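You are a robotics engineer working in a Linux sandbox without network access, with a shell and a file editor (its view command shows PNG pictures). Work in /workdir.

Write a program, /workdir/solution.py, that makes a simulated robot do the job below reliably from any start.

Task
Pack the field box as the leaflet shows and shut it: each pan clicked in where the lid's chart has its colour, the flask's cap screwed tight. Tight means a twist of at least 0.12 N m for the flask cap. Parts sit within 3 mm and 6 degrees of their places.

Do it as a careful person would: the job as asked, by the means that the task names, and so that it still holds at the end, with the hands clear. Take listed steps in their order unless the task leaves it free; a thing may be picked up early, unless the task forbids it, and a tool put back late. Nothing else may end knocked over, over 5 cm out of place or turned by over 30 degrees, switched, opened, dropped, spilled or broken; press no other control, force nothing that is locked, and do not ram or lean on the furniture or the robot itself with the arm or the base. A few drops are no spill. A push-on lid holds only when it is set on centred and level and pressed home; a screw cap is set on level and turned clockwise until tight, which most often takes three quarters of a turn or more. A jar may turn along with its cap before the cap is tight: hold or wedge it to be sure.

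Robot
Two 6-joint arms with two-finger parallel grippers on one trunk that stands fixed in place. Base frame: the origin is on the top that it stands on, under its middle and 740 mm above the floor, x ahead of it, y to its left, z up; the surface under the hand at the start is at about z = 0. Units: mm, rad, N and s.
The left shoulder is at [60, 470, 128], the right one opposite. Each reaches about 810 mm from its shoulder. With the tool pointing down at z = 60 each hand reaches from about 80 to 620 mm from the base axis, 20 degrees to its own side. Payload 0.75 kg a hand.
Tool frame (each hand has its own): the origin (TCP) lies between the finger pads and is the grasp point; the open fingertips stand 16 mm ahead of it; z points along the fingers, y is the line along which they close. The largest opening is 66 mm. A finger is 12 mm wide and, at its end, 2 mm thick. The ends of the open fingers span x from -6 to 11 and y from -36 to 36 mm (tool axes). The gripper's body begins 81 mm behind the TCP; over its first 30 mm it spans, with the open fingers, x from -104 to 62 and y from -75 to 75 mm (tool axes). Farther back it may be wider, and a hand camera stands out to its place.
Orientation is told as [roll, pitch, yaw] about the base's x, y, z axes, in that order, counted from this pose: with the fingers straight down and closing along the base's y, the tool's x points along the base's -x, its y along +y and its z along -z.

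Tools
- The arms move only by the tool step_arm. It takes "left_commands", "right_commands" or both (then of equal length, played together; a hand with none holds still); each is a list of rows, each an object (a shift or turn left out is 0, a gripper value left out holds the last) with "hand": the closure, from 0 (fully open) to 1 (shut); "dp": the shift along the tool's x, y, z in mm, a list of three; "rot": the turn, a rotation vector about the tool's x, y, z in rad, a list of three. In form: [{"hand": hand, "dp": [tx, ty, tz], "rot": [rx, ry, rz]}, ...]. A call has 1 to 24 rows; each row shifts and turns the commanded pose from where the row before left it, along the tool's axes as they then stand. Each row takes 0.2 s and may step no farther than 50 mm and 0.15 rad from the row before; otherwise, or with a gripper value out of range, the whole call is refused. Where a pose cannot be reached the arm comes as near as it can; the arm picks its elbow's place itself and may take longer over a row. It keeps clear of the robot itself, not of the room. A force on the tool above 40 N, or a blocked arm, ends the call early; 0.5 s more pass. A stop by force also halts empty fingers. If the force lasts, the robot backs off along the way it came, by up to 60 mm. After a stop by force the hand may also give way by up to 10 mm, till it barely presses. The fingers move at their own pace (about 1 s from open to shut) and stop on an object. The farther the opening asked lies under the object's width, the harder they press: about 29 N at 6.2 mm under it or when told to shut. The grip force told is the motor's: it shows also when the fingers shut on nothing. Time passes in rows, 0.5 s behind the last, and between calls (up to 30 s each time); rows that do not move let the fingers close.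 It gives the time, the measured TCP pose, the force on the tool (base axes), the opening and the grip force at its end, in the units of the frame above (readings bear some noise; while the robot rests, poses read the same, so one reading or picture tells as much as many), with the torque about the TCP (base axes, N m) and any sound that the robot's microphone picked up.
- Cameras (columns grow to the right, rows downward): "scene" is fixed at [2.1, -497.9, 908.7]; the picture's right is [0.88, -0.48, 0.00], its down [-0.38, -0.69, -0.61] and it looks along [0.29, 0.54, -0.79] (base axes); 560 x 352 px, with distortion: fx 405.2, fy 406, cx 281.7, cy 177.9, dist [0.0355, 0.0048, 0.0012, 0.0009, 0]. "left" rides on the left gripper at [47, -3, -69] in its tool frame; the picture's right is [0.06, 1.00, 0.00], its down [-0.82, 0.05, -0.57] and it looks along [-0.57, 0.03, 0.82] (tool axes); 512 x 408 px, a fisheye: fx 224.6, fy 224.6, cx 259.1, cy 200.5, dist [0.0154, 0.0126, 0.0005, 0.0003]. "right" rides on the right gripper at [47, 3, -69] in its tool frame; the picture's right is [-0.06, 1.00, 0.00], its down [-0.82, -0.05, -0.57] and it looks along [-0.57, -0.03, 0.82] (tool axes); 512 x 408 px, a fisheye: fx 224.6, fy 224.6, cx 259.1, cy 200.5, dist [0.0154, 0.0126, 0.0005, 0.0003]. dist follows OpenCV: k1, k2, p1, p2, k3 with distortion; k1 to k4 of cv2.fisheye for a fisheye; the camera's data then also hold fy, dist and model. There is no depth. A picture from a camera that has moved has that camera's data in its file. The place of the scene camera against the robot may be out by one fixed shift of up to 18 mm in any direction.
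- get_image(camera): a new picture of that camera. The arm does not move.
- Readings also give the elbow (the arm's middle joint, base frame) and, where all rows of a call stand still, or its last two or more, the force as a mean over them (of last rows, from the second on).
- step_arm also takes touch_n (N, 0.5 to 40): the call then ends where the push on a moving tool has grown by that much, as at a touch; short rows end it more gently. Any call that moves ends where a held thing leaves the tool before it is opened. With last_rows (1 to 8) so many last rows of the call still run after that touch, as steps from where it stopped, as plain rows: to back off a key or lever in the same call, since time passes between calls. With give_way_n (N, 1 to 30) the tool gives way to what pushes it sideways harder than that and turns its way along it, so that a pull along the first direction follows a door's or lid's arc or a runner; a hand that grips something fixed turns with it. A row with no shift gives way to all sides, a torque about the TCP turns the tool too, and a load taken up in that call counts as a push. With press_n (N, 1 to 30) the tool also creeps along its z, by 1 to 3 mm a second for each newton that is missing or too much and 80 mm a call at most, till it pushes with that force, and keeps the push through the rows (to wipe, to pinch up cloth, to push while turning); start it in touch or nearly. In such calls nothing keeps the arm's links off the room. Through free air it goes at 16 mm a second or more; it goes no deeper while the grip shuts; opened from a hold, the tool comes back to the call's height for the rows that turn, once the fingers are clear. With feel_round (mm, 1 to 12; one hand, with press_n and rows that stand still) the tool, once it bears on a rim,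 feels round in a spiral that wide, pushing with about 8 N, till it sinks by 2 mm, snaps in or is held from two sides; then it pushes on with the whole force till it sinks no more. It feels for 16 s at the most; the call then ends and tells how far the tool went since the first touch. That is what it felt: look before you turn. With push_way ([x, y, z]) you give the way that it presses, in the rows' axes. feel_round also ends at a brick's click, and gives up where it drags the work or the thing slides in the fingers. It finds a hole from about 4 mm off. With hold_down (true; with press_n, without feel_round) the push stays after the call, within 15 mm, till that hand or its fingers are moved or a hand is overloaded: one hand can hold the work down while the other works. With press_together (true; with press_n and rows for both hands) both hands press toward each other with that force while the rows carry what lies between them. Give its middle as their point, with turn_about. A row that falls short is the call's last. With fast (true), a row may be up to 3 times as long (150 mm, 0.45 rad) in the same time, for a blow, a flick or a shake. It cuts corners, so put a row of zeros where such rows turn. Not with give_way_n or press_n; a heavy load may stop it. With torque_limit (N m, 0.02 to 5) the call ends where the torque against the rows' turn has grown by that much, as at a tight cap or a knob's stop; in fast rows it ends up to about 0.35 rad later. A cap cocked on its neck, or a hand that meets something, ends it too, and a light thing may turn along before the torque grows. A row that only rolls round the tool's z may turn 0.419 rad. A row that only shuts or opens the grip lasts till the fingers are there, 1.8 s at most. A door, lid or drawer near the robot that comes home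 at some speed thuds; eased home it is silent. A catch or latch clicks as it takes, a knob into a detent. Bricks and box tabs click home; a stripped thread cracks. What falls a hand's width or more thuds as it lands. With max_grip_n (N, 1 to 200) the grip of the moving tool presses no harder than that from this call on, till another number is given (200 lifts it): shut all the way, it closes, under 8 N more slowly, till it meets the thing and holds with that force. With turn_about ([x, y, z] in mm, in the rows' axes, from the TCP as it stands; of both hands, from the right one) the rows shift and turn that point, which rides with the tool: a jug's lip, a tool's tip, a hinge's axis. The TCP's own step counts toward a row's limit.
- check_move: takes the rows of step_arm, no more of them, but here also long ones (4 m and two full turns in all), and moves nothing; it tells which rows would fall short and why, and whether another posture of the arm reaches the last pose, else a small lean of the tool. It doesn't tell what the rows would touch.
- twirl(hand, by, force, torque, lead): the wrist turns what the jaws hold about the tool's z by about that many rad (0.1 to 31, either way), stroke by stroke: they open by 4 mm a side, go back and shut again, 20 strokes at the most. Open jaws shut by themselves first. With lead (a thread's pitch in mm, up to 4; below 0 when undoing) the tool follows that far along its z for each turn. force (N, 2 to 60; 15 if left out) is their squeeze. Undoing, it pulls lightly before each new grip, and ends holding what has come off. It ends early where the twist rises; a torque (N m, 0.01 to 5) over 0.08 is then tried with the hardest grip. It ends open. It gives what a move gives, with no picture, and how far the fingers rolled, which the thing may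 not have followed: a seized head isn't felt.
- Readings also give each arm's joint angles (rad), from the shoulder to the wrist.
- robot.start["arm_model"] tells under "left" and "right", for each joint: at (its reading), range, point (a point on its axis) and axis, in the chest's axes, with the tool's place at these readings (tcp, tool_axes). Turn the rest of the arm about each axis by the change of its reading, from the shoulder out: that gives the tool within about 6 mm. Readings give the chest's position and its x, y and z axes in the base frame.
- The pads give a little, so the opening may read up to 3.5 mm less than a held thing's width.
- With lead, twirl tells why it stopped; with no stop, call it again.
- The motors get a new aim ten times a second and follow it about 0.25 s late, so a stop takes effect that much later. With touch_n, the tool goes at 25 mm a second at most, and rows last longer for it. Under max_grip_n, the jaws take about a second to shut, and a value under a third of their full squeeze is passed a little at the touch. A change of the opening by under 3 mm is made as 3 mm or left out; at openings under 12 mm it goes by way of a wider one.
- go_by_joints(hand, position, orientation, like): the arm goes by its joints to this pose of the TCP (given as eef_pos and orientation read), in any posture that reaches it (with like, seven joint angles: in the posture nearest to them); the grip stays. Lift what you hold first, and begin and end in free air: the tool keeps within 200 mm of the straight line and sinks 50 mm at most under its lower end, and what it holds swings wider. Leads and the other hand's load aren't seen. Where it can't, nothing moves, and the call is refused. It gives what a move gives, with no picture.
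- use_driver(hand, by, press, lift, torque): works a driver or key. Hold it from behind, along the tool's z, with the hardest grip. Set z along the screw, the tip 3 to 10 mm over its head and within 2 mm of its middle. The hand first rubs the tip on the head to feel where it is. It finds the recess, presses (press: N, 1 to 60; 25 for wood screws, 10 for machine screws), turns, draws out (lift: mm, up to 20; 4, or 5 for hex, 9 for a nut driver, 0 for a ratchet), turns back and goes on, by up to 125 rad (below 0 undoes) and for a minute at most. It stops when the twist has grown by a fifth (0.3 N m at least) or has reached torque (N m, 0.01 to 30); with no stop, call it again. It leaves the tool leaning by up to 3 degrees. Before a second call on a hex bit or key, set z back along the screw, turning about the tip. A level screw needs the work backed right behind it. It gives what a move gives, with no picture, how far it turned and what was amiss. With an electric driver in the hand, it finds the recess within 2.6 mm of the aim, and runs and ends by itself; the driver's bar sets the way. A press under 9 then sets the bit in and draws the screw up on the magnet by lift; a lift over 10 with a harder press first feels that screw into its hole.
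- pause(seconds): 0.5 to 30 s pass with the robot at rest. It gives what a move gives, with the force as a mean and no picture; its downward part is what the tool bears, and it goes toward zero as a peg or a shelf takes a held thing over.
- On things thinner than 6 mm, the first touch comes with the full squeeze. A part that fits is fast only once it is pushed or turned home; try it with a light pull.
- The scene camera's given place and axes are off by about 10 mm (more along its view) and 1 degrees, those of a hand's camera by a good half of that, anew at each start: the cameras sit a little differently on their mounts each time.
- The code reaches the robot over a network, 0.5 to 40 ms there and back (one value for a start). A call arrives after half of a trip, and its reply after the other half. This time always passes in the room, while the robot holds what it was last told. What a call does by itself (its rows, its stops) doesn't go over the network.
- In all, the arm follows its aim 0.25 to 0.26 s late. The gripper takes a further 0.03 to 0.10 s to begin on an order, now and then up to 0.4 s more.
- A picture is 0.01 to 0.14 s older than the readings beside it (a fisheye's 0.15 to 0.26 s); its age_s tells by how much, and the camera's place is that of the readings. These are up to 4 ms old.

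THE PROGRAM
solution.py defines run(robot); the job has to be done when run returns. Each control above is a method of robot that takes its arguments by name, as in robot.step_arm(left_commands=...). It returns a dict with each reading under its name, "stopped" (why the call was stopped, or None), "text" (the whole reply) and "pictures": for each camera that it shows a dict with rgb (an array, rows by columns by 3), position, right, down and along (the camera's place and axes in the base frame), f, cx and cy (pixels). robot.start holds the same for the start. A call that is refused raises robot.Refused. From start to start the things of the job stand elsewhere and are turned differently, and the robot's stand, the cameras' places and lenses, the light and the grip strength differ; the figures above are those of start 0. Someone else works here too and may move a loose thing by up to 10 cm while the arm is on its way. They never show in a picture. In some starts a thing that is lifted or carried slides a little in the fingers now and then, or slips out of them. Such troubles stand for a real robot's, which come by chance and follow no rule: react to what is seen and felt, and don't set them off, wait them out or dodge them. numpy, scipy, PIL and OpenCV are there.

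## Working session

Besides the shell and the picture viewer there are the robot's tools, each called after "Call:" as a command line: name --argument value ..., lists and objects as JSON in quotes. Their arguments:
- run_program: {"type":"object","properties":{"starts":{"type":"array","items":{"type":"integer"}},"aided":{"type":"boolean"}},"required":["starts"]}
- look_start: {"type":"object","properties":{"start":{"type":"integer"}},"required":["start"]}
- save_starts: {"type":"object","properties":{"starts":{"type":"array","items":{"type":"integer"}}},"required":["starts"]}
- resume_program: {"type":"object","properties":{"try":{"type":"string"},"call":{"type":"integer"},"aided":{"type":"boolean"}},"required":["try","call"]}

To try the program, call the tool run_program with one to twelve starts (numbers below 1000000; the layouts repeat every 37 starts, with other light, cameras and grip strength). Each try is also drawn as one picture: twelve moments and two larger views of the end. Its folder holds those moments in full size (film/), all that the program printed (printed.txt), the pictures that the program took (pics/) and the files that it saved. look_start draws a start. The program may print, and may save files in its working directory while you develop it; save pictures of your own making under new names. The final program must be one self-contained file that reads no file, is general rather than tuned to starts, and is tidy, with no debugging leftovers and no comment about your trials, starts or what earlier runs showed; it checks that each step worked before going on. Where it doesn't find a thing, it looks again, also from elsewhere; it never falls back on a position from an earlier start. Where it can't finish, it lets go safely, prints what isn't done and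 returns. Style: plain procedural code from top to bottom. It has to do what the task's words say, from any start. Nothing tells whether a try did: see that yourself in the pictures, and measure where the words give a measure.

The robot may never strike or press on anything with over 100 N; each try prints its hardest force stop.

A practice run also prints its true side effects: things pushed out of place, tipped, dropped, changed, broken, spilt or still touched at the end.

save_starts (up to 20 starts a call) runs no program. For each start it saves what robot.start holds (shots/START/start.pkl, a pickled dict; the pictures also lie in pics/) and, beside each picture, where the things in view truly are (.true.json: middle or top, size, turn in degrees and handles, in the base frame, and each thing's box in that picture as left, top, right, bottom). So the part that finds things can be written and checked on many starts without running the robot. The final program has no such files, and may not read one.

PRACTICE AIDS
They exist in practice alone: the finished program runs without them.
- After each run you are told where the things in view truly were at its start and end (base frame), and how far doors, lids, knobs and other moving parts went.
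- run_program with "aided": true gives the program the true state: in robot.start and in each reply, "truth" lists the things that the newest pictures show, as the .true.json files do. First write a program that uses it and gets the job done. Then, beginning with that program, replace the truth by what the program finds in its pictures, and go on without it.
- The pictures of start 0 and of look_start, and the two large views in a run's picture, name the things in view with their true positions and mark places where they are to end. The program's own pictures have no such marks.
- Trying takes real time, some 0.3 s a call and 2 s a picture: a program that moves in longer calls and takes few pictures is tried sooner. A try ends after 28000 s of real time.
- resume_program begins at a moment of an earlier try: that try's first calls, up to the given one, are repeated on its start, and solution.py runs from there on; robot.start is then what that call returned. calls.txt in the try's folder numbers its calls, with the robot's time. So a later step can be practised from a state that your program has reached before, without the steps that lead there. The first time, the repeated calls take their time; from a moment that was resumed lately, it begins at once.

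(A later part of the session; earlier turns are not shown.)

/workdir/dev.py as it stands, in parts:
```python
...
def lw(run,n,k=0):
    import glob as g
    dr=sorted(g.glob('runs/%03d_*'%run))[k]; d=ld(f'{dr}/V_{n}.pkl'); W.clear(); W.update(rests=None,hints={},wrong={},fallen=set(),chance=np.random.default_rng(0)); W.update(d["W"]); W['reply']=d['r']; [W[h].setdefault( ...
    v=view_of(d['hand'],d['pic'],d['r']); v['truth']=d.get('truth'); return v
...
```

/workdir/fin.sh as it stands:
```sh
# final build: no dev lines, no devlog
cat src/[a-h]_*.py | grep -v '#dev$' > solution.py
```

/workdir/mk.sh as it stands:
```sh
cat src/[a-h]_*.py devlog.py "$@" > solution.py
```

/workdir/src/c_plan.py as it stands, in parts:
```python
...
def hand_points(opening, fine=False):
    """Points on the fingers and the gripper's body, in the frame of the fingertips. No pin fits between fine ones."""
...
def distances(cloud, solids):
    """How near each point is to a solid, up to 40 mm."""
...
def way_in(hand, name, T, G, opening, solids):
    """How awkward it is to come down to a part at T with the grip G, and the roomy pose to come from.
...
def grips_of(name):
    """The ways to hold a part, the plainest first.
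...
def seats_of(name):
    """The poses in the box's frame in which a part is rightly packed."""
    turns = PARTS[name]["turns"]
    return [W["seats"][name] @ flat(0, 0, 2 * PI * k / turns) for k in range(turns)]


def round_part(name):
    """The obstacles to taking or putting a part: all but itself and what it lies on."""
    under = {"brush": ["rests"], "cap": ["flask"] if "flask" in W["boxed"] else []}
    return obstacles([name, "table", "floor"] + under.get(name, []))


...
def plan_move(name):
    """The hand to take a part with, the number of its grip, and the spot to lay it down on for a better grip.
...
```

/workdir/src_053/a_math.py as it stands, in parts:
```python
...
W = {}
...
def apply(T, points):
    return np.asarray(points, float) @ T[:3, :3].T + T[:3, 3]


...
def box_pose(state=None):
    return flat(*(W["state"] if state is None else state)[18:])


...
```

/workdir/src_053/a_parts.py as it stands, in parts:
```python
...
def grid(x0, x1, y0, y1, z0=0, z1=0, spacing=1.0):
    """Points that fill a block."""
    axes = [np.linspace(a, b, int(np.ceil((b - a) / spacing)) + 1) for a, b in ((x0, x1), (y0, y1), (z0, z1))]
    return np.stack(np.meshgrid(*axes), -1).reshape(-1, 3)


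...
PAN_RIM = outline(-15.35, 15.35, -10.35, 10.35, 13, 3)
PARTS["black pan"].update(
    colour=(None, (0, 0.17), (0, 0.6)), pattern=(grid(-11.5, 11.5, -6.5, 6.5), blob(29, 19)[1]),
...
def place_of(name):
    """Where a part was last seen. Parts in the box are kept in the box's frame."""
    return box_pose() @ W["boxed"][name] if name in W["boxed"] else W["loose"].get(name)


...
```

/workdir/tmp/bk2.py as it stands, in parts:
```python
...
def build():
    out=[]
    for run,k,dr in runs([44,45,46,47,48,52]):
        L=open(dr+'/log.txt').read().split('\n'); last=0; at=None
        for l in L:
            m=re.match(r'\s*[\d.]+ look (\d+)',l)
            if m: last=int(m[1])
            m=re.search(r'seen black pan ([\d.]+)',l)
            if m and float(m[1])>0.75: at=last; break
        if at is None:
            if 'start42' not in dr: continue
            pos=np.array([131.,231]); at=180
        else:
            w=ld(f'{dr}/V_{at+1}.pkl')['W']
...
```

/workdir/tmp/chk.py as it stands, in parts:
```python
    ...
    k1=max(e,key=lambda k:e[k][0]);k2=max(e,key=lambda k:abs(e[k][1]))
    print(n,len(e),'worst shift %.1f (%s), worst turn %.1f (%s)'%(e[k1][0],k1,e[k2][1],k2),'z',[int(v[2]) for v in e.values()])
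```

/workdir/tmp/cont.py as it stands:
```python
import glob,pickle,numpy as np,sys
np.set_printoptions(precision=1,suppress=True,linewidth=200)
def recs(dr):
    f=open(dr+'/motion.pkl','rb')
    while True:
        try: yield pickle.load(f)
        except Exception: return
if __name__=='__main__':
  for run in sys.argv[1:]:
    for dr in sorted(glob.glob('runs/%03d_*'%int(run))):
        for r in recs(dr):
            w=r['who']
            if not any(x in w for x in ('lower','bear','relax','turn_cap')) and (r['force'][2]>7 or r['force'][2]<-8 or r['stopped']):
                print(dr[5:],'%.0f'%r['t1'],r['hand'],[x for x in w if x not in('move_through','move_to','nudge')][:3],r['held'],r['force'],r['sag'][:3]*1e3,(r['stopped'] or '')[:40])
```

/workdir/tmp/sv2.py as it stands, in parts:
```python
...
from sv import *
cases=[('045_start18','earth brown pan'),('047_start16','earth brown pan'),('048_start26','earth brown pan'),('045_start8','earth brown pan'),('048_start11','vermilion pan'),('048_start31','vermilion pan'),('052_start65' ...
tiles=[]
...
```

```bash
cd /workdir && export OMP_NUM_THREADS=1 OPENBLAS_NUM_THREADS=1 && cat > tmp/rp.py <<'E'
import sys,re; sys.path.insert(0,'.')
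from dev import *
import dev
LAST={}
dev.note=lambda *a:LAST.update({a[0]:a})
# replan the black pan from the logged states
for run in map(int,sys.argv[1:]):
  for k,dr in enumerate(sorted(glob.glob('runs/%03d_*'%run))):
    last=0
    for l in open(dr+'/log.txt'):
        m=re.match(r'\s*[\d.]+ look (\d+)',l)
        if m: last=int(m[1])
        if 'plan black pan' in l:
            lw(run,last,k)
            if 'earth brown pan' in W['loose']: W['boxed']['earth brown pan']=W['seats']['earth brown pan']; del W['loose']['earth brown pan']
            try: h,i,spot=plan_move('black pan'); a=LAST['plan']; new='%.2f %s %d %s'%(a[2],h,i,None if spot is None else spot[:2,3])
            except Exception as e: new=repr(e)
            print(dr[5:],l.split('pan',1)[1][:30].strip(),'|',new,flush=True); break
E
(timeout 570 python3 plancheck.py $(seq 18 36) > tmp/pc_new2.txt 2>&1 & timeout 570 python3 tmp/rp.py 45 46 47 48 52 53; wait); cat tmp/pc_new2.txt
```

```text
045_start10 11.62 11.62 ('left', 29) [-0. | 11.62 left 29 None
045_start18 0.26 0.26 ('left', 1) [-0. | 0.54 left 1 None
045_start23 2.86 2.86 ('left', 1) [-0. | 3.06 left 5 None
045_start3 0.21 0.21 ('left', 0) [ 0. | 0.49 left 0 None
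045_start6 2.80 2.80 ('left', 0) [ 0. | 3.08 left 0 None
045_start8 0.24 0.24 ('left', 0) [ 0. | 0.46 left 0 None
046_start12 0.11 0.11 ('left', 1) [-0. | 0.33 left 1 None
046_start14 0.13 0.13 ('left', 0) [ 0. | 0.36 left 0 None
046_start18 0.27 0.27 ('left', 1) [-0. | 0.55 left 1 None
046_start5 5.80 5.80 ('left', 6) [ 0. | 7.45 left 6 None
047_start16 5.26 5.26 ('left', 23) [-0. | 5.24 left 23 None
047_start19 0.08 0.08 ('left', 0) [ 0. | 0.30 left 0 None
047_start20 1.04 1.04 ('left', 2) [ 0. | 1.04 left 2 None
047_start21 5.67 5.67 ('left', 15) [-0. | 5.67 left 15 None
047_start22 10.21 16.57 ('left', 12) [3.5 | 10.49 left 12 [180.   0.]
048_start11 0.32 0.32 ('left', 1) [-0. | 0.54 left 1 None
048_start13 0.90 0.90 ('left', 4) [ 0. | 0.90 left 4 None
048_start26 10.09 16.57 ('left', 12) [3.5 | 10.31 left 12 [180.   0.]
048_start31 4.15 4.15 ('left', 7) [-0. | 4.14 left 7 None
048_start32 0.22 0.22 ('left', 0) [ 0. | 0.44 left 0 None
052_start42 19.74 35.10 ('left', 151) [-9 | 19.96 left 151 [180. -60.]
052_start57 0.96 0.96 ('left', 2) [ 0. | 0.96 left 2 None
052_start64 15.69 17.96 ('left', 31) [-3. | 15.91 left 31 [390. -30.]
052_start65 0.07 0.07 ('left', 0) [ 0. | 0.30 left 0 None
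053_start102 0.23 0.23 ('left', 0) [ 0. | 0.45 left 0 None
053_start42 8.48 8.48 ('left', 22) [ 0. | 9.05 left 43 None
053_start77 0.20 0.20 ('left', 0) [ 0. | 0.48 left 0 None
18 -167 l3 l0 l1 l0 l0 l0 l0 l0 l0 - fl:r2 ca:r0[r 0 110 c5] sp:r0 tu:l5 br:r10>l0 er:l0 in:r3 lid r u35 y90 l15 c2 43s
19  -95 l4 l0 l0 l0 l0 l0 l0 l0 l0 - fl:r3 ca:r0[r 0 110 c5] sp:r0 tu:l1 br:r0 er:l0 in:r1 lid l u-70 y180 l0 c3 19s
20  -92 l1 l0 l3 l0 l1 l1 l0 l0 l0 - fl:r2 ca:r0[r 0 110 c5] sp:r0 tu:l2 br:r2 er:l0 in:r3 lid l u-35 y180 l0 c2 25s
21  -85 l1 l0 l0 l0 l1 l0 l0 l0 l0 - fl:r2 ca:r0[r 0 110 c5] sp:r0 tu:l5 br:r0 er:l1 in:r1 lid l u-70 y180 l0 c4 15s
22  -99 l1 l0 l1 l0 l0 l0 l0 l0 l0 - fl:r3 ca:r0[r 0 110 c5] sp:r0 tu:l1 br:r2 er:l0 in:r3 lid l u-35 y180 l15 c5 20s
23  -88 l1 l0 l13>l0 l0 l1 l0 l1 l0 l0 - fl:r3 ca:r0[r 0 110 c5] sp:r0 tu:l4 br:r0 er:l0 in:r1 lid l u-35 y180 l0 c2 22s
24  -91 l1 l0 l0 l0 l0 l0 l1 l0 l0 - fl:r2 ca:r0[r 0 110 c5] sp:r0 tu:l4 br:r0 er:l0 in:r1 lid l u-70 y180 l0 c4 17s
25    5 l9 l0 l0 l0 l1 l4 l0 l0 l0 - fl:r10>l3 ca:r8[l 10 130 c5] sp:r6 tu:l12>l2 br:r0 er:l0 in:r4 lid l u0 y180 l0 c1 43s
26  -91 l1 l0 l5 l0 l1 l0 l0 l0 l0 - fl:r2 ca:r0[r 0 110 c5] sp:r0 tu:l2 br:r1 er:l0 in:r3 lid l u-35 y180 l0 c3 23s
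27   -3 l1 l0 l10 l0 l1 l1 l1 l0 l0 - fl:r2 ca:r0[l 0 110 c5] sp:r0 tu:l1 br:r0 er:l1 in:r1 lid l u0 y0 l0 c1 34s
28 -172 l1 l0 l0 l0 l0 l0 l1 l0 l0 - fl:r7 ca:r1[l 20 40 c14] sp:r1 tu:l5 br:r3 er:l1 in:r1 lid r u0 y90 l15 c2 28s
29  166 l1 l0 l13>l0 l0 l1 l0 l0 l0 l0 - fl:r8 ca:r1[l 0 90 c6] sp:r3 tu:l2 br:l4 er:l0 in:r10>l1 lid l u35 y180 l-15 c4 48s
30   18 l1 l0 l11>l0 l0 l0 l1 l0 l0 l0 - fl:r7 ca:r3[l 10 130 c5] sp:r2 tu:l2 br:r0 er:l0 in:r1 lid l u0 y0 l0 c1 38s
31  -95 l1 l0 l0 l0 l0 l0 l1 l0 l0 - fl:r3 ca:r0[r 0 110 c5] sp:r0 tu:l2 br:r0 er:l0 in:r1 lid r u35 y180 l-15 c4 17s
32  -90 l3 l0 l0 l0 l1 l0 l0 l0 l0 - fl:r2 ca:r0[r 0 110 c5] sp:r0 tu:l9 br:r2 er:l0 in:r4 lid l u-35 y180 l0 c2 26s
33  -87 l1 l0 l0 l0 l1 l0 l1 l0 l0 - fl:r2 ca:r0[r 0 110 c5] sp:r0 tu:l4 br:r0 er:l0 in:r1 lid l u-35 y180 l0 c2 20s
34  -88 l2 l0 l0 l0 l1 l0 l1 l0 l0 - fl:r3 ca:r0[r 0 110 c5] sp:r0 tu:l4 br:r0 er:l0 in:r1 lid l u-70 y180 l0 c3 21s
35  -82 l1 l0 l0 l0 l1 l0 l0 l0 l0 - fl:r2 ca:r0[r 0 110 c5] sp:r0 tu:l5 br:r2 er:l0 in:r4 lid l u-35 y180 l0 c2 24s
36  -92 l1 l0 l1 l0 l0 l0 l1 l0 l0 - fl:r3 ca:r0[r 0 110 c5] sp:r0 tu:l4 br:r0 er:l0 in:r1 lid l u-70 y180 l0 c4 19s
```

```bash
cd /workdir && cat > tmp/pin.py <<'E'
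import sys; sys.path.insert(0,'.')
from dev import *
import dev
dev.note=lambda *a:0
def dense(opening,step=1):
    P=[]
    for h in np.arange(0,50,step):
        rim=grid(-1-0.4*h,9.5+0.35*h,opening/2+0.09*h,opening/2+2+0.43*h,-h,-h,step); P+=[rim,rim*[1,-1,1]]
    return np.vstack(P)
k=[d.split('_')[-1] for d in sorted(glob.glob('runs/053_*'))].index('start42')
lw(53,62,k)
if 'earth brown pan' in W['loose']: W['boxed']['earth brown pan']=W['seats']['earth brown pan']; del W['loose']['earth brown pan']
name='black pan'; solids=round_part(name); T=place_of(name)
pins=[s for s in solids if s[0]=='box']
for i,g in enumerate(grips_of(name)[:60]):
    take=way_in('left',name,T,g['start'],g['span']+9,solids)[0]
    if take<np.inf:
        out=[]
        for seat in seats_of(name):
            c=way_in('left',name,box_pose()@seat,g['G'],g['across']+5,solids)[0]
            P=box_pose()@seat@g['G']
            out.append('%.1f (%s)'%(c,' '.join('%.1f'%distances(apply(P,p),pins).min() for p in (hand_points(g['across']+5,True),dense(g['across']+5),dense(g['across']-1)))))
        print(i,'%.1f'%g['cost'],g['G'][:3,3],g['G'][:3,2],g['across'],'take %.1f'%take,out)
E
python3 tmp/pin.py
```

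```text
22 4.4 [0.   3.03 6.25] [-0.   -0.5  -0.87] 32 take 0.1 ['inf (9.0 9.0 10.9)', '22.5 (-2.1 -2.7 -2.8)']
25 4.4 [-0.   -3.03  9.75] [-0.   -0.5  -0.87] 32 take 26.0 ['0.6 (8.6 8.6 10.6)', '23.9 (-2.1 -2.8 -2.8)']
30 4.9 [3.29 0.   6.17] [-0.34  0.   -0.94] 22 take 1.2 ['inf (0.2 -0.1 -0.1)', '21.0 (16.1 16.1 16.1)']
40 6.7 [0.  2.8 6.3] [-0.  -0.6 -0.8] 32 take 0.0 ['inf (7.3 7.2 9.3)', '24.0 (-2.4 -3.0 -2.9)']
43 6.7 [-0.   -2.8  10.51] [-0.  -0.6 -0.8] 32 take 0.0 ['2.3 (6.9 6.9 9.1)', '24.6 (-2.4 -2.8 -2.9)']
48 7.4 [0.   3.03 9.25] [-0.   -0.5  -0.87] 32 take 0.1 ['inf (11.4 11.4 12.7)', '22.5 (-1.9 -2.7 -2.8)']
51 7.4 [-0.   -3.03 12.75] [-0.   -0.5  -0.87] 32 take 8.7 ['0.1 (11.0 10.9 12.7)', '23.9 (-2.1 -2.7 -2.7)']
52 7.4 [3.03 0.   6.25] [-0.5   0.   -0.87] 22 take 0.2 ['inf (-1.8 -2.6 -2.6)', '24.1 (13.7 13.6 13.6)']
55 7.4 [-3.03  0.    9.75] [-0.5   0.   -0.87] 22 take 23.0 ['23.6 (-1.8 -2.8 -2.8)', '23.9 (13.4 13.4 13.4)']
56 7.5 [12.45  0.    6.09] [-0.17  0.   -0.98] 22 take 0.6 ['inf (-2.0 -2.6 -2.5)', '13.5 (14.1 14.1 14.1)']
```

```bash
cd /workdir && sh mk.sh && python3 -c "import ast;ast.parse(open('solution.py').read())"; awk 'length>120 && !/#dev$/' src/*.py
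```

```text
(no output)
```

Call:
run_program --starts '[42,72,64,11]' --aided true

```text
start 42: the program ran to its end; ended at 537 s after 255 calls; force stops 0; side effects: none; picture: runs/054_start42/film.png
truly, at the start (base frame, mm): field box middle [230.0, 40.0, 16.0], turned -12.0 degrees; white gouache tube middle [384.0, 227.0, 12.0], turned -87.0 degrees; water flask middle [349.0, -197.0, 18.0], turned -101.0 degrees; pocket sponge middle [319.0, -344.0, 15.0], turned -96.0 degrees; pink eraser middle [384.0, 282.0, 12.0], turned 0.0 degrees; pocket brush middle [167.0, -237.0, 18.0], turned -101.0 degrees; mixing insert middle [241.0, -252.0, 10.0], turned -101.0 degrees; lemon pan middle [195.0, 295.0, 11.0], turned 127.0 degrees; tangerine pan middle [300.0, 282.0, 11.0], turned -86.0 degrees; vermilion pan middle [112.0, 316.0, 7.0], turned -9.0 degrees; opera pan middle [384.0, 338.0, 11.0], turned -96.0 degrees; mauve pan middle [300.0, 394.0, 11.0], turned -84.0 degrees; azure pan middle [300.0, 226.0, 11.0], turned -89.0 degrees; lagoon pan middle [216.0, 394.0, 11.0], turned -94.0 degrees; leaf green pan middle [300.0, 338.0, 11.0], turned -82.0 degrees; earth brown pan middle [384.0, 394.0, 11.0], turned -87.0 degrees
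truly, at the end (base frame, mm): field box middle [230.0, 40.0, 16.0], turned -12.0 degrees; white gouache tube middle [384.0, 227.0, 12.0], turned -87.0 degrees; water flask middle [349.0, -197.0, 18.0], turned -101.0 degrees; pocket sponge middle [319.0, -344.0, 15.0], turned -96.0 degrees; pink eraser middle [384.0, 282.0, 12.0], turned 0.0 degrees; pocket brush middle [167.0, -237.0, 18.0], turned -101.0 degrees; mixing insert middle [241.0, -252.0, 10.0], turned -101.0 degrees; lemon pan middle [182.0, 95.0, 19.0], turned 80.0 degrees; tangerine pan middle [300.0, 282.0, 11.0], turned -86.0 degrees; vermilion pan middle [112.0, 316.0, 7.0], turned -9.0 degrees; opera pan middle [384.0, 338.0, 11.0], turned -96.0 degrees; mauve pan middle [300.0, 394.0, 11.0], turned -84.0 degrees; azure pan middle [300.0, 226.0, 11.0], turned -89.0 degrees; lagoon pan middle [216.0, 394.0, 11.0], turned -94.0 degrees; leaf green pan middle [300.0, 338.0, 11.0], turned -82.0 degrees; earth brown pan middle [384.0, 394.0, 11.0], turned -87.0 degrees
lemon pan: the lemon pan slipped out of the fingers
lemon pan: the lemon pan was not found
lemon pan: the lemon pan was not found
lemon pan: the lemon pan was not found
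Not done: packing the lemon pan, packing the tangerine pan, packing the vermilion pan, packing the opera pan, packing the mauve pan, packing the azure pan, packing the lagoon pan, packing the leaf green pan, packing the earth brown pan, packing the black pan, packing the flask, packing the cap, packing the sponge, packing the tube, packing the brush, packing the eraser, packing the insert, screwing the cap tight, shutting the lid

start 72: the program ran to its end; ended at 908 s after 673 calls; force stops 0; side effects: none; picture: runs/054_start72/film.png
truly, at the start (base frame, mm): field box middle [310.0, 82.0, 16.0], turned -82.0 degrees; white gouache tube middle [429.0, 286.0, 12.0], turned -86.0 degrees; water flask middle [392.0, -138.0, 18.0], turned -91.0 degrees; pocket sponge middle [389.0, -288.0, 15.0], turned -86.0 degrees; pink eraser middle [428.0, 342.0, 12.0], turned 1.0 degrees; pocket brush middle [220.0, -210.0, 18.0], turned -91.0 degrees; mixing insert middle [296.0, -211.0, 10.0], turned -91.0 degrees; lemon pan middle [168.0, 306.0, 7.0], turned -129.0 degrees; tangerine pan middle [344.0, 340.0, 11.0], turned -85.0 degrees; vermilion pan middle [248.0, 369.0, 11.0], turned 26.0 degrees; opera pan middle [427.0, 398.0, 11.0], turned -95.0 degrees; mauve pan middle [342.0, 452.0, 11.0], turned -83.0 degrees; azure pan middle [345.0, 284.0, 11.0], turned -88.0 degrees; lagoon pan middle [258.0, 451.0, 11.0], turned -93.0 degrees; leaf green pan middle [343.0, 396.0, 11.0], turned -81.0 degrees; earth brown pan middle [426.0, 454.0, 11.0], turned -86.0 degrees
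truly, at the end (base frame, mm): field box middle [311.0, 80.0, 16.0], turned -81.0 degrees; white gouache tube middle [345.0, 31.0, 13.0], turned -81.0 degrees; water flask middle [369.0, -16.0, 19.0], turned -83.0 degrees; pocket sponge middle [315.0, -25.0, 16.0], turned -81.0 degrees; pink eraser middle [270.0, -11.0, 13.0], turned -81.0 degrees; pocket brush middle [253.0, 116.0, 15.0], turned -81.0 degrees; mixing insert middle [319.0, 128.0, 24.0], turned -81.0 degrees; lemon pan middle [336.0, 185.0, 12.0], turned -81.0 degrees; tangerine pan middle [340.0, 158.0, 12.0], turned -81.0 degrees; vermilion pan middle [344.0, 132.0, 12.0], turned -81.0 degrees; opera pan middle [348.0, 105.0, 12.0], turned -81.0 degrees; mauve pan middle [352.0, 78.0, 12.0], turned -81.0 degrees; azure pan middle [286.0, 178.0, 12.0], turned -81.0 degrees; lagoon pan middle [290.0, 151.0, 12.0], turned -81.0 degrees; leaf green pan middle [294.0, 124.0, 12.0], turned -82.0 degrees; earth brown pan middle [298.0, 97.0, 12.0], turned -81.0 degrees
The box is packed and shut.

start 64: the program ran to its end; ended at 1080 s after 762 calls; force stops 1, the hardest at 42 N; side effects: none; picture: runs/054_start64/film.png
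truly, at the start (base frame, mm): field box middle [217.0, -28.0, 16.0], turned -3.0 degrees; white gouache tube middle [384.0, 227.0, 12.0], turned -87.0 degrees; water flask middle [350.0, -183.0, 18.0], turned -81.0 degrees; pocket sponge middle [374.0, -331.0, 15.0], turned -76.0 degrees; pink eraser middle [384.0, 282.0, 12.0], turned 0.0 degrees; pocket brush middle [194.0, -284.0, 18.0], turned -81.0 degrees; mixing insert middle [268.0, -272.0, 10.0], turned -81.0 degrees; lemon pan middle [125.0, 274.0, 7.0], turned -7.0 degrees; tangerine pan middle [300.0, 282.0, 11.0], turned -86.0 degrees; vermilion pan middle [128.0, 352.0, 7.0], turned 76.0 degrees; opera pan middle [384.0, 338.0, 11.0], turned -96.0 degrees; mauve pan middle [300.0, 394.0, 11.0], turned -84.0 degrees; azure pan middle [300.0, 226.0, 11.0], turned -89.0 degrees; lagoon pan middle [216.0, 394.0, 11.0], turned -94.0 degrees; leaf green pan middle [300.0, 338.0, 11.0], turned -82.0 degrees; earth brown pan middle [384.0, 394.0, 11.0], turned -87.0 degrees
truly, at the end (base frame, mm): field box middle [218.0, -31.0, 16.0], turned -2.0 degrees; white gouache tube middle [276.0, -5.0, 13.0], turned -1.0 degrees; water flask middle [323.0, 8.0, 19.0], turned -93.0 degrees; pocket sponge middle [321.0, -46.0, 16.0], turned -1.0 degrees; pink eraser middle [302.0, -88.0, 13.0], turned -2.0 degrees; pocket brush middle [172.0, -82.0, 15.0], turned -2.0 degrees; mixing insert middle [173.0, -14.0, 24.0], turned -2.0 degrees; lemon pan middle [119.0, 12.0, 12.0], turned -2.0 degrees; tangerine pan middle [146.0, 11.0, 12.0], turned 178.0 degrees; vermilion pan middle [173.0, 10.0, 12.0], turned 178.0 degrees; opera pan middle [200.0, 9.0, 12.0], turned 178.0 degrees; mauve pan middle [227.0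, 9.0, 12.0], turned 178.0 degrees; azure pan middle [118.0, -38.0, 12.0], turned 178.0 degrees; lagoon pan middle [145.0, -39.0, 12.0], turned -2.0 degrees; leaf green pan middle [172.0, -40.0, 12.0], turned 178.0 degrees; earth brown pan middle [199.0, -41.0, 12.0], turned 178.0 degrees
vermilion pan: the vermilion pan did not click in
The box is packed and shut.

start 11: the program ran to its end; ended at 1095 s after 781 calls; force stops 0; side effects: none; picture: runs/054_start11/film.png
truly, at the start (base frame, mm): field box middle [253.0, 40.0, 16.0], turned 2.0 degrees; white gouache tube middle [366.0, 205.0, 12.0], turned -91.0 degrees; water flask middle [362.0, -197.0, 18.0], turned -92.0 degrees; pocket sponge middle [357.0, -347.0, 15.0], turned -87.0 degrees; pink eraser middle [370.0, 260.0, 12.0], turned -4.0 degrees; pocket brush middle [189.0, -267.0, 18.0], turned -92.0 degrees; mixing insert middle [264.0, -269.0, 10.0], turned -92.0 degrees; lemon pan middle [186.0, 255.0, 11.0], turned 91.0 degrees; tangerine pan middle [286.0, 265.0, 11.0], turned -90.0 degrees; vermilion pan middle [101.0, 260.0, 7.0], turned -148.0 degrees; opera pan middle [373.0, 316.0, 11.0], turned -100.0 degrees; mauve pan middle [293.0, 377.0, 11.0], turned -88.0 degrees; azure pan middle [283.0, 209.0, 11.0], turned -93.0 degrees; lagoon pan middle [209.0, 382.0, 11.0], turned -98.0 degrees; leaf green pan middle [289.0, 321.0, 11.0], turned -86.0 degrees; earth brown pan middle [377.0, 372.0, 11.0], turned -91.0 degrees
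truly, at the end (base frame, mm): field box middle [254.0, 40.0, 16.0], turned 4.0 degrees; white gouache tube middle [306.0, 72.0, 13.0], turned 3.0 degrees; water flask middle [355.0, 89.0, 19.0], turned -86.0 degrees; pocket sponge middle [358.0, 36.0, 16.0], turned 4.0 degrees; pink eraser middle [343.0, -7.0, 13.0], turned 4.0 degrees; pocket brush middle [212.0, -15.0, 15.0], turned 4.0 degrees; mixing insert middle [208.0, 52.0, 24.0], turned 4.0 degrees; lemon pan middle [151.0, 73.0, 12.0], turned 4.0 degrees; tangerine pan middle [178.0, 75.0, 12.0], turned -177.0 degrees; vermilion pan middle [205.0, 77.0, 12.0], turned -176.0 degrees; opera pan middle [232.0, 79.0, 12.0], turned -176.0 degrees; mauve pan middle [259.0, 81.0, 12.0], turned -176.0 degrees; azure pan middle [155.0, 23.0, 12.0], turned -177.0 degrees; lagoon pan middle [182.0, 25.0, 12.0], turned -175.0 degrees; leaf green pan middle [209.0, 27.0, 12.0], turned -176.0 degrees; earth brown pan middle [236.0, 29.0, 12.0], turned -176.0 degrees
tube: the fingers did not get round the tube
The box is packed and shut.
```

```bash
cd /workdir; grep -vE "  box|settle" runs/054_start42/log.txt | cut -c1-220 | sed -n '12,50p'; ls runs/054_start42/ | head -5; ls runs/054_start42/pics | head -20
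```

```text
  30.5 look 8 left [169.3  -15.33 181.93]
  30.5 chart [1. 1. 1. 1. 0. 1. 1. 1. 1. 1.] [0 1 2 3 4 5 6 7 8 9]
  35.4 look 9 left [259.76  -7.93 189.09]
  35.4 chart [1. 1. 1. 1. 0. 1. 1. 1. 1. 1.] [0 1 2 3 4 5 6 7 8 9]
  36.9 look 10 left [225.85  22.6  180.99]
  36.9 chart [1. 1. 1. 1. 0. 1. 1. 1. 1. 1.] [0 1 2 3 4 5 6 7 8 9]
  43.2 look 11 left [229.44  22.41 187.38]
  43.2 chart [1. 1. 1. 1. 0. 1. 1. 1. 1. 1.] [0 1 2 3 4 5 6 7 8 9]
  51.3 look 12 left [225.65   3.39 186.35]
  51.3 chart [1. 1. 1. 1. 1. 1. 1. 1. 1. 1.] [0 1 2 3 4 5 6 7 8 9]
  60.0 look 13 right [290.61  -7.72 187.3 ]
  62.6 look 14 right [154.69  23.11 179.56]
  62.6 survey [ -0.01  -0.     0.     0.01  -0.02   0.03  -0.05  -2.48  -0.05   0.02  -0.     0.01  -0.09   0.01  -0.01  -0.06   3.21   0.03 230.04  37.5    6.06] {'lemon pan': (1.0, array([195.55, 294.07,   3.92])), 'ta
  62.6 ===== lemon pan
  62.6 plan lemon pan 3.44 3.44 ('left', 12) [3.5  0.   6.   0.   3.14 0.  ] None
  88.0 look 15 left [198.93 298.38  54.53]
  88.0 seen lemon pan 1.00 (array([ 0.58, -2.29, -0.95]), np.float64(0.0)) ([195.0, 295.0, 11.0], 127.0, 0, [4.0, 17.0], array([-87.25, 242.15,  11.  ]))
  91.3 closed 20.80 32.80
  93.2 path 12 0.00 [20. 20.]
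 100.8 look 16 left [160.89  74.8  199.35]
 102.2 step ['heard: thud'] stopped in row 4 (left hand): the held thing left the tool; the commanded pose is now the measured one
 102.2 TROUBLE lemon pan the lemon pan slipped out of the fingers
 106.4 look 17 left [165.92  69.22 207.66]
 110.5 look 18 left [166.35  70.83 207.65]
 114.6 look 19 left [190.11  21.08 214.65]
 118.7 look 20 left [189.85  19.75 211.56]
 122.8 look 21 left [190.62 148.77 206.66]
 126.9 look 22 left [189.49 150.47 207.86]
 136.6 look 23 right [ 190.02 -129.71  208.03]
 140.7 look 24 right [ 190.6  -129.92  208.44]
 146.7 look 25 left [344.83  54.44 213.99]
 150.8 look 26 left [348.45  56.32 203.44]
 154.9 look 27 left [371.96 151.8  209.27]
 159.0 look 28 left [369.68 148.89 211.57]
 163.1 look 29 left [216.09 301.28 208.38]
 167.2 look 30 left [216.26 302.04 208.63]
 176.8 look 31 right [ 370.17 -129.35  212.27]
 180.9 look 32 right [ 370.35 -130.37  209.12]
 186.1 look 33 left [371.04 330.   213.2 ]
V_0.pkl
V_1.pkl
V_10.pkl
V_100.pkl
V_101.pkl
000_left.json
000_left.png
000_right.json
000_right.png
000_scene.json
000_scene.png
002_left.json
002_left.png
004_left.json
004_left.png
008_right.json
008_right.png
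010_right.json
010_right.png
014_left.json
014_left.png
017_left.json
017_left.png
019_left.json
019_left.png
```

```bash
cd /workdir && awk '/===== vermilion/,/===== opera/' runs/054_start64/log.txt | grep -vE "  box" | cut -c1-200; echo; awk '/===== tube/,/===== brush/' runs/054_start11/log.txt | grep -vE "  box" | cut -c1-200 | head -50; python3 tmp/cont.py 54 | cut -c1-190
```

```text
 137.0 ===== vermilion pan
 137.0 plan vermilion pan 8.51 8.51 ('left', 43) [-0.   -2.8  10.51  1.85  1.85 -0.62] None
 142.6 path 12 0.00 [20. 20.]
 149.9 look 21 left [156.49 351.38  50.34]
 149.9 seen vermilion pan 0.99 (array([ 1.45, -1.81, -0.02]), np.float64(0.0)) ([128.0, 352.0, 7.0], 76.0, 0, [0.0, 13.0], array([-108.71,  373.82,    7.  ]))
 149.9   settle [28.2   1.41 27.79 -0.25  0.11  0.28] [0. 0. 0.] [ 4.69 15.14  8.  ]
 151.2   settle [ 0.13  0.12  0.02  0.18 -0.2  -0.24] [ 1.66 -0.79  0.02] [ 3.65 14.65  8.01]
 151.2   settle [ 0.13  0.12 12.02  0.18 -0.2  -0.24] [ 1.66 -0.79  0.02] [ 3.65 14.65  8.01]
 152.1   settle [ 0.51 -0.41 -0.22  0.1  -0.3  -0.2 ] [ 3.11 -2.12  0.52] [ 4.56 13.82  8.32]
 153.1 closed 30.80 32.60
 155.0 path 12 0.00 [20. 20.]
 167.5 look 22 left [147.38  -8.1  201.19]
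 169.5 look 23 left [146.44 -11.47  53.81]
 169.5 held 1.00 [-0.15 -0.14 -0.03  0.    0.11 -0.1 ]
 170.8   settle [ 0.87  0.97  3.62  0.33 -0.01  0.17] [-0.7  -0.96 -0.2 ] [ 4.04 12.01  7.56]
 171.7   settle [-1.49 -1.31  3.07 -0.33  0.43 -0.04] [ 0.22  1.34 -0.2 ] [ 4.04 13.45  7.56]
 172.7   settle [-0.18 -1.26  1.95 -0.25  0.02 -0.04] [ 0.22  2.63 -0.2 ] [ 4.04 14.26  7.56]
 173.6   settle [-0.93  1.89  0.64  0.55  0.24 -0.5 ] [ 0.22  2.52 -0.2 ] [ 4.04 14.18  7.56]
 173.6 look 24 left [169.09  12.49  22.85]
 173.6 held 1.00 [-0.16 -0.24  0.2  -1.02 -0.31 -0.35]
 173.6 hover [-2.14 -0.82  8.05 -1.61  0.67 -0.91] [ 0.37 -2.85  9.94] ([172.0, 16.0, 19.0], 177.0, 0, [12.0, 26.0], array([-47.19,  40.59,  19.  ]))
 173.6   settle [-0.74  2.22  3.04  0.76  1.57 -0.91] [ 0.22  2.52 -0.2 ] [ 4.04 14.18  7.56]
 174.7   settle [-0.75 -0.76 -0.66  0.16  0.02 -0.31] [1.37 0.13 3.24] [ 3.33 15.67  9.71]
 175.6   settle [-0.88 -1.23 -0.2   0.08  0.2  -0.08] [2.37 0.13 3.24] [ 3.95 15.67  9.71]
 176.6   settle [-0.01  0.81  1.37  0.42  0.52 -0.22] [1.77 0.13 4.16] [ 3.58 15.67  9.71]
 177.5   settle [-0.7  -0.7   0.99  0.27  0.19 -0.22] [1.77 0.13 4.16] [ 3.58 15.67  9.71]
 178.5   settle [ 0.19  0.32 -0.04  0.54 -0.22 -0.17] [1.77 0.13 3.04] [ 3.58 15.67  9.71]
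 179.6   lower [ 0.74 -0.74  1.14  0.5  -0.28 -0.01] [-1.01  5.79  4.1 ]
 181.2   press [ 0.35  0.02 -0.58 -0.13 -0.23 -0.44] [-2.26  7.53 13.55]
 182.7   press [ 0.49  0.2  -0.74 -0.05 -0.41 -0.62] [-1.68  5.26 22.57]
 183.8   press [ 0.56  0.26 -0.82  0.04 -0.7  -0.56] [-2.14  6.63 26.07]
 184.8 look 25 left [170.11   9.83  16.2 ]
 184.8 held 1.00 [ 0.28  0.15  0.26 -0.58 -0.17  0.14]
 184.8 hover [-0.32  1.36  1.51  0.22  0.47 -0.68] [ 0.12 -3.1   9.65] ([174.0, 13.0, 13.0], 177.0, 0, [6.0, 20.0], array([-45.09,  38.69,  13.  ]))
 186.8   settle [ 0.8  -2.13  2.81 -0.47 -0.34  0.18] [1.77 0.13 3.04] [ 3.58 15.67  9.71]
 187.8   settle [ 0.96 -0.72  1.7  -0.03 -0.26  0.01] [1.77 1.52 3.04] [ 3.58 16.54  9.71]
 188.9   settle [ 0.95 -0.49  2.21  0.07 -0.21 -0.06] [1.77 1.52 3.04] [ 3.58 16.54  9.71]
 190.0   lower [ 0.43 -0.65  7.41  0.25  0.12  0.14] [-1.74  6.14  4.53]
 191.2   lower [ 0.44 -1.16  7.22  0.15  0.13  0.09] [-0.56  4.47  9.02]
 192.7   press [ 1.4  -0.16 -0.87 -0.15  0.12 -0.02] [-1.47  5.7  19.6 ]
 194.3   press [ 1.28 -0.19 -0.95  0.3  -0.82 -0.27] [-3.17  8.92 28.87]
 195.6   press [ 1.3  -0.2  -0.88  0.24 -0.93 -0.23] [-1.68  7.04 36.86]
 196.7 step [] stopped in row 3 (left hand): the force on the tool passed its limit at 42 N (the readings are from after the stop); the commanded pose is now the measured one
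 196.7   press [ 1.99 -0.24  0.06  0.15 -0.81 -0.12] [-2.02  8.59 39.32]
 201.1 TROUBLE vermilion pan the vermilion pan did not click in
 202.6 plan vermilion pan 0.34 0.34 ('right', 0) [ 0.    3.5   6.    2.22 -2.22 -0.  ] None
 202.6 path 9 0.00 [20. 20.]
 218.7 look 26 right [154.6  -11.25  54.16]
 218.7 seen vermilion pan 0.81 (array([-2.35,  0.67,  1.42]), np.float64(0.0)) ([173.0, 14.0, 13.0], 179.0, 0, [6.0, 20.0], array([-46.14,  39.64,  13.  ]))
 218.7   settle [-18.   -22.24  29.74  -0.14  -0.58  -0.96] [0. 0. 0.] [ 3.5 11.   8. ]
 220.4   settle [ 4.13 -1.08  1.41 -0.01 -0.13 -0.56] [3.06 0.91 0.41] [ 2.1  11.57  7.75]
 221.3   settle [ 0.43  1.43  1.41  0.27 -0.22 -0.1 ] [2.66 0.91 1.49] [ 2.1  11.57  7.75]
 221.3   settle [ 0.43  1.43 13.41  0.27 -0.22 -0.1 ] [2.66 0.91 1.49] [ 2.1  11.57  7.75]
 222.3   settle [-0.92  0.03  0.78 -0.08  0.21 -0.11] [2.66 0.97 2.51] [ 2.1  11.61  8.38]
 223.7 closed 30.80 32.60
 225.6 look 27 right [150.09 -11.68  51.62]
 227.2 look 28 right [177.88 -22.56  52.07]
 227.2 held 1.00 [-0.    0.6   1.01  0.91  0.02 -0.04]
 228.5   settle [-2.99  1.95  6.81  0.14  0.11  0.27] [-2.28 -0.17  2.86] [ 2.1  13.82  7.53]
 229.4   settle [ 1.84  0.86  1.06 -0.35 -0.03 -0.08] [-1.35  0.05  3.97] [ 2.1  13.95  7.53]
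 230.4   settle [ 0.61  0.7   0.02 -0.42  0.27 -0.19] [-1.35  0.05  3.97] [ 2.1  13.95  7.53]
 230.4 look 29 right [174.84  11.1   17.82]
 230.4 held 1.00 [ 0.01 -0.01  0.05  0.05 -0.06  0.04]
 230.4 hover [-0.86  0.42  6.98 -0.18 -0.44 -0.01] [-0.    3.    5.38] ([173.0, 13.0, 19.0], 178.0, 1, [12.0, 26.0], array([-45.47,  41.44,  19.  ]))
 230.4   settle [ 0.47  0.84  1.98 -0.43  0.2  -0.01] [-1.35  0.05  3.97] [ 2.1  13.95  7.53]
 231.5   settle [ 0.15 -0.49 -0.21 -0.26  0.13 -0.09] [-1.35 -0.9   5.33] [ 2.1  14.55  8.38]
 232.7   lower [-0.4  -0.04  0.19 -0.36  0.15 -0.06] [-0.59 -3.6   1.2 ]
 234.0   press [ 0.29  0.73 -0.11  0.11 -0.01  0.11] [-0.57 -6.24  9.73]
 235.4   press [ 0.18  0.73 -0.41  0.11 -0.01  0.11] [-1.44 -6.47 16.46]
 236.7 step ['heard: snap'] None
 236.7   press [ 0.48  0.17 -1.7  -0.06  0.01  0.01] [-0.46 -3.55 20.19]
 241.3 look 30 right [173.78 -22.15  53.02]
 241.3 after vermilion pan 1.00 [ 0.03 -0.04 -0.08 -0.1  -0.   -0.  ] ([173.0, 12.0, 12.0], 178.0, 0, [5.0, 18.0], array([-45.44,  40.44,  12.  ]))
 241.3 ===== opera pan

 786.9 ===== tube
 786.9 plan tube 20.08 inf ('left', 109) [25.55  0.16  4.69  2.87 -0.03 -0.25] [270. -60.   0.]
 809.6 look 96 left [410.47 233.97  54.08]
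 809.6 seen tube 0.95 (array([ 2.99, -1.2 ,  0.05]), np.float64(0.0)) ([366.0, 205.0, 12.0], -91.0, 5, [3.0, 21.0], array([120.59, 160.91,  12.  ]))
 809.6   settle [19.09 23.7  26.83  0.16  0.7  -0.37] [0. 0. 0.] [ 2.13 16.17  6.24]
 811.2   settle [-0.07 -0.63  0.42  0.07  0.19 -0.04] [ 0.45 -0.85  1.98] [ 2.1  15.64  7.48]
 811.2   settle [-0.07 -0.63 18.92  0.07  0.19 -0.04] [ 0.45 -0.85  1.98] [ 2.1  15.64  7.48]
 812.1   settle [ 0.39 -0.77  1.65  0.01  0.22 -0.07] [ 0.45 -1.36  5.28] [ 2.1  15.32  9.54]
 813.0   settle [ 0.35 -0.06  0.86  0.4   0.17  0.08] [ 0.45 -0.21  5.28] [ 2.1  16.04  9.54]
 814.8 closed 10.80 9.60
 816.6 path 37 0.00 [20. 20.]
 827.1 look 97 left [298.56 -58.48  56.47]
 827.1 held 0.93 [-4.09 -0.44 -1.91 -0.24  0.03  1.06]
 827.1   settle [-1.15  0.86 41.72  0.17 -0.64  0.86] [0. 0. 0.] [ 2.23 14.04  9.35]
 828.3   settle [-1.98 -0.44  0.61  0.13  0.18 -0.12] [ 1.13 -0.34  1.34] [ 2.93 13.82 10.19]
 829.4   lower [ 0.78 -0.48  3.58  0.15 -0.51  0.34] [ 0.36 -0.7   1.12]
 830.5   lower [-0.35  0.02  0.71  0.33 -0.27 -0.04] [-1.98  4.12  0.4 ]
 831.7   lower [-0.45 -0.08  0.51  0.33 -0.27 -0.04] [-0.82  2.26  1.7 ]
 832.8   lower [-0.55 -0.08  0.31  0.33 -0.27 -0.04] [-1.22  2.02  1.82]
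 833.9   lower [-0.06 -0.58 -0.48  0.43 -0.68 -0.18] [ 2.71 -3.59  2.18]
 837.6 plan tube 4.19 4.19 ('left', 3) [-3.45  0.    2.59  3.13 -0.    0.27] None
 842.1 look 98 left [260.99 -63.26  60.28]
 842.1 seen tube 0.99 (array([ 3.67,  0.17, -1.42]), np.float64(0.0)) ([269.0, -63.0, 8.0], -92.0, 5, [-1.0, 17.0], array([   9.69, -101.65,    8.  ]))
 842.1   settle [-7.7  -2.91 40.62 -0.4  -0.11  0.25] [0. 0. 0.] [ 3.17 11.81 13.6 ]
 843.8   settle [ 2.59  3.08 -1.22  0.31 -0.15  0.12] [-1.8   1.68 -4.96] [ 2.1  12.86 10.5 ]
 844.7   settle [-0.77  0.61 -2.42 -0.41  0.74  0.12] [-1.8   0.62 -6.08] [ 2.1  13.52 10.5 ]
 845.6   settle [ 0.06  0.61 -1.7  -0.33  0.64 -0.27] [-1.8 -1.1 -5. ] [ 2.1  14.59 10.5 ]
 846.6   settle [ 0.16  0.38 -1.21 -0.51  0.62  0.11] [-1.8 -1.1 -5. ] [ 2.1  14.59 10.5 ]
 846.6   settle [ 0.16  0.38 17.29 -0.51  0.62  0.11] [-1.8 -1.1 -5. ] [ 2.1  14.59 10.5 ]
 847.5   settle [ 2.05 -0.35 -0.29 -0.1   0.14 -0.02] [-3.55 -2.63 -2.35] [ 3.19 13.63 12.16]
 848.4   settle [-0.25  0.15  1.38  0.41 -0.03  0.08] [-3.31 -2.63  0.14] [ 3.04 13.63 12.16]
 850.0 closed 18.00 3.50
 852.0 look 99 left [269.73 -61.63  53.91]
 855.7 look 100 left [307.77  68.99  62.05]
 855.7 held 1.00 [-1.    0.04  2.29 -0.06  0.03  0.51]
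 857.1   settle [-4.49  0.58  6.18  0.1   0.36 -0.16] [ 2.15  1.54 -5.44] [ 2.1  17.79  4.8 ]
 858.0   settle [ 1.4  -0.92 -0.13 -0.07 -1.02 -0.08] [ 2.15  1.74 -5.44] [ 2.1  17.92  4.8 ]
 859.0   settle [ 0.76 -0.04 -0.99  0.2  -0.88 -0.06] [ 2.15  1.74 -5.44] [ 2.1  17.92  4.8 ]
 859.0 look 101 left [309.15  68.48  16.05]
 859.0 held 0.95 [-0.04 -0.02  0.02 -0.04  0.17  0.03]
 859.0 hover [-0.24 -0.84  9.2  -0.85 -0.13 -0.07] [-2.67  0.01  1.72] ([309.0, 66.0, 23.0], 3.0, 4, [14.0, 32.0], array([56.39, 25.08, 23.  ]))
 859.0   settle [ 0.81 -0.17  0.71  0.18 -0.84 -0.06] [ 2.15  1.74 -5.44] [ 2.1  17.92  4.8 ]
 860.1   settle [-0.78  0.8  -0.07 -0.23  0.44  0.14] [ 1.37  1.74 -6.9 ] [ 2.1  17.92  4.8 ]
 861.0   settle [-0.22  0.24 -0.1  -0.44  0.32 -0.17] [ 1.37  1.74 -6.9 ] [ 2.1  17.92  4.8 ]
 862.2   lower [-0.1   1.02 -2.56  0.17  0.55 -0.15] [-2.28  3.78  0.19]
 863.1 look 102 left [308.32  69.56   7.45]
 863.1 held 1.00 [ 0.   -0.02 -0.1   0.18 -0.05  0.  ]
 863.1 hover [ 0.97  0.13  0.37  0.73 -0.33 -0.11] [-2.67  0.04  1.82] ([308.0, 67.0, 14.0], 3.0, 2, [6.0, 22.0], array([55.44, 26.13, 14.  ]))
 867.1 look 103 left [308.67  70.52  63.89]
 867.1 after tube 1.00 [-0.17 -2.49 -0.89  0.67 -0.21 -6.77] ([311.0, 70.0, 13.0], -3.0, 11, [3.0, 24.0], array([58.95, 25.95, 13.  ]))
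054_start11 876 left ['settle', 'grasp'] None [-1.9  1.6 10.2] [ 0.3  2.3 -1.9] 
054_start11 877 left ['settle', 'grasp', 'move_part'] None [-5.9  9.2 16.7] [ 0.3  7.4 -2.9] 
054_start11 890 left ['settle', 'grasp'] None [-0.8  1.   8.6] [ 2.2  6.3 -1.8] 
054_start11 891 left ['settle', 'grasp', 'move_part'] None [-0.4  1.4  9.4] [ 2.5  7.6 -0.6] 
054_start42 102 left ['follow', 'travel', 'bring'] lemon pan [ 0.3 -0.8  1.9] [0. 0. 0.] stopped in row 4 (left hand): the held t
```

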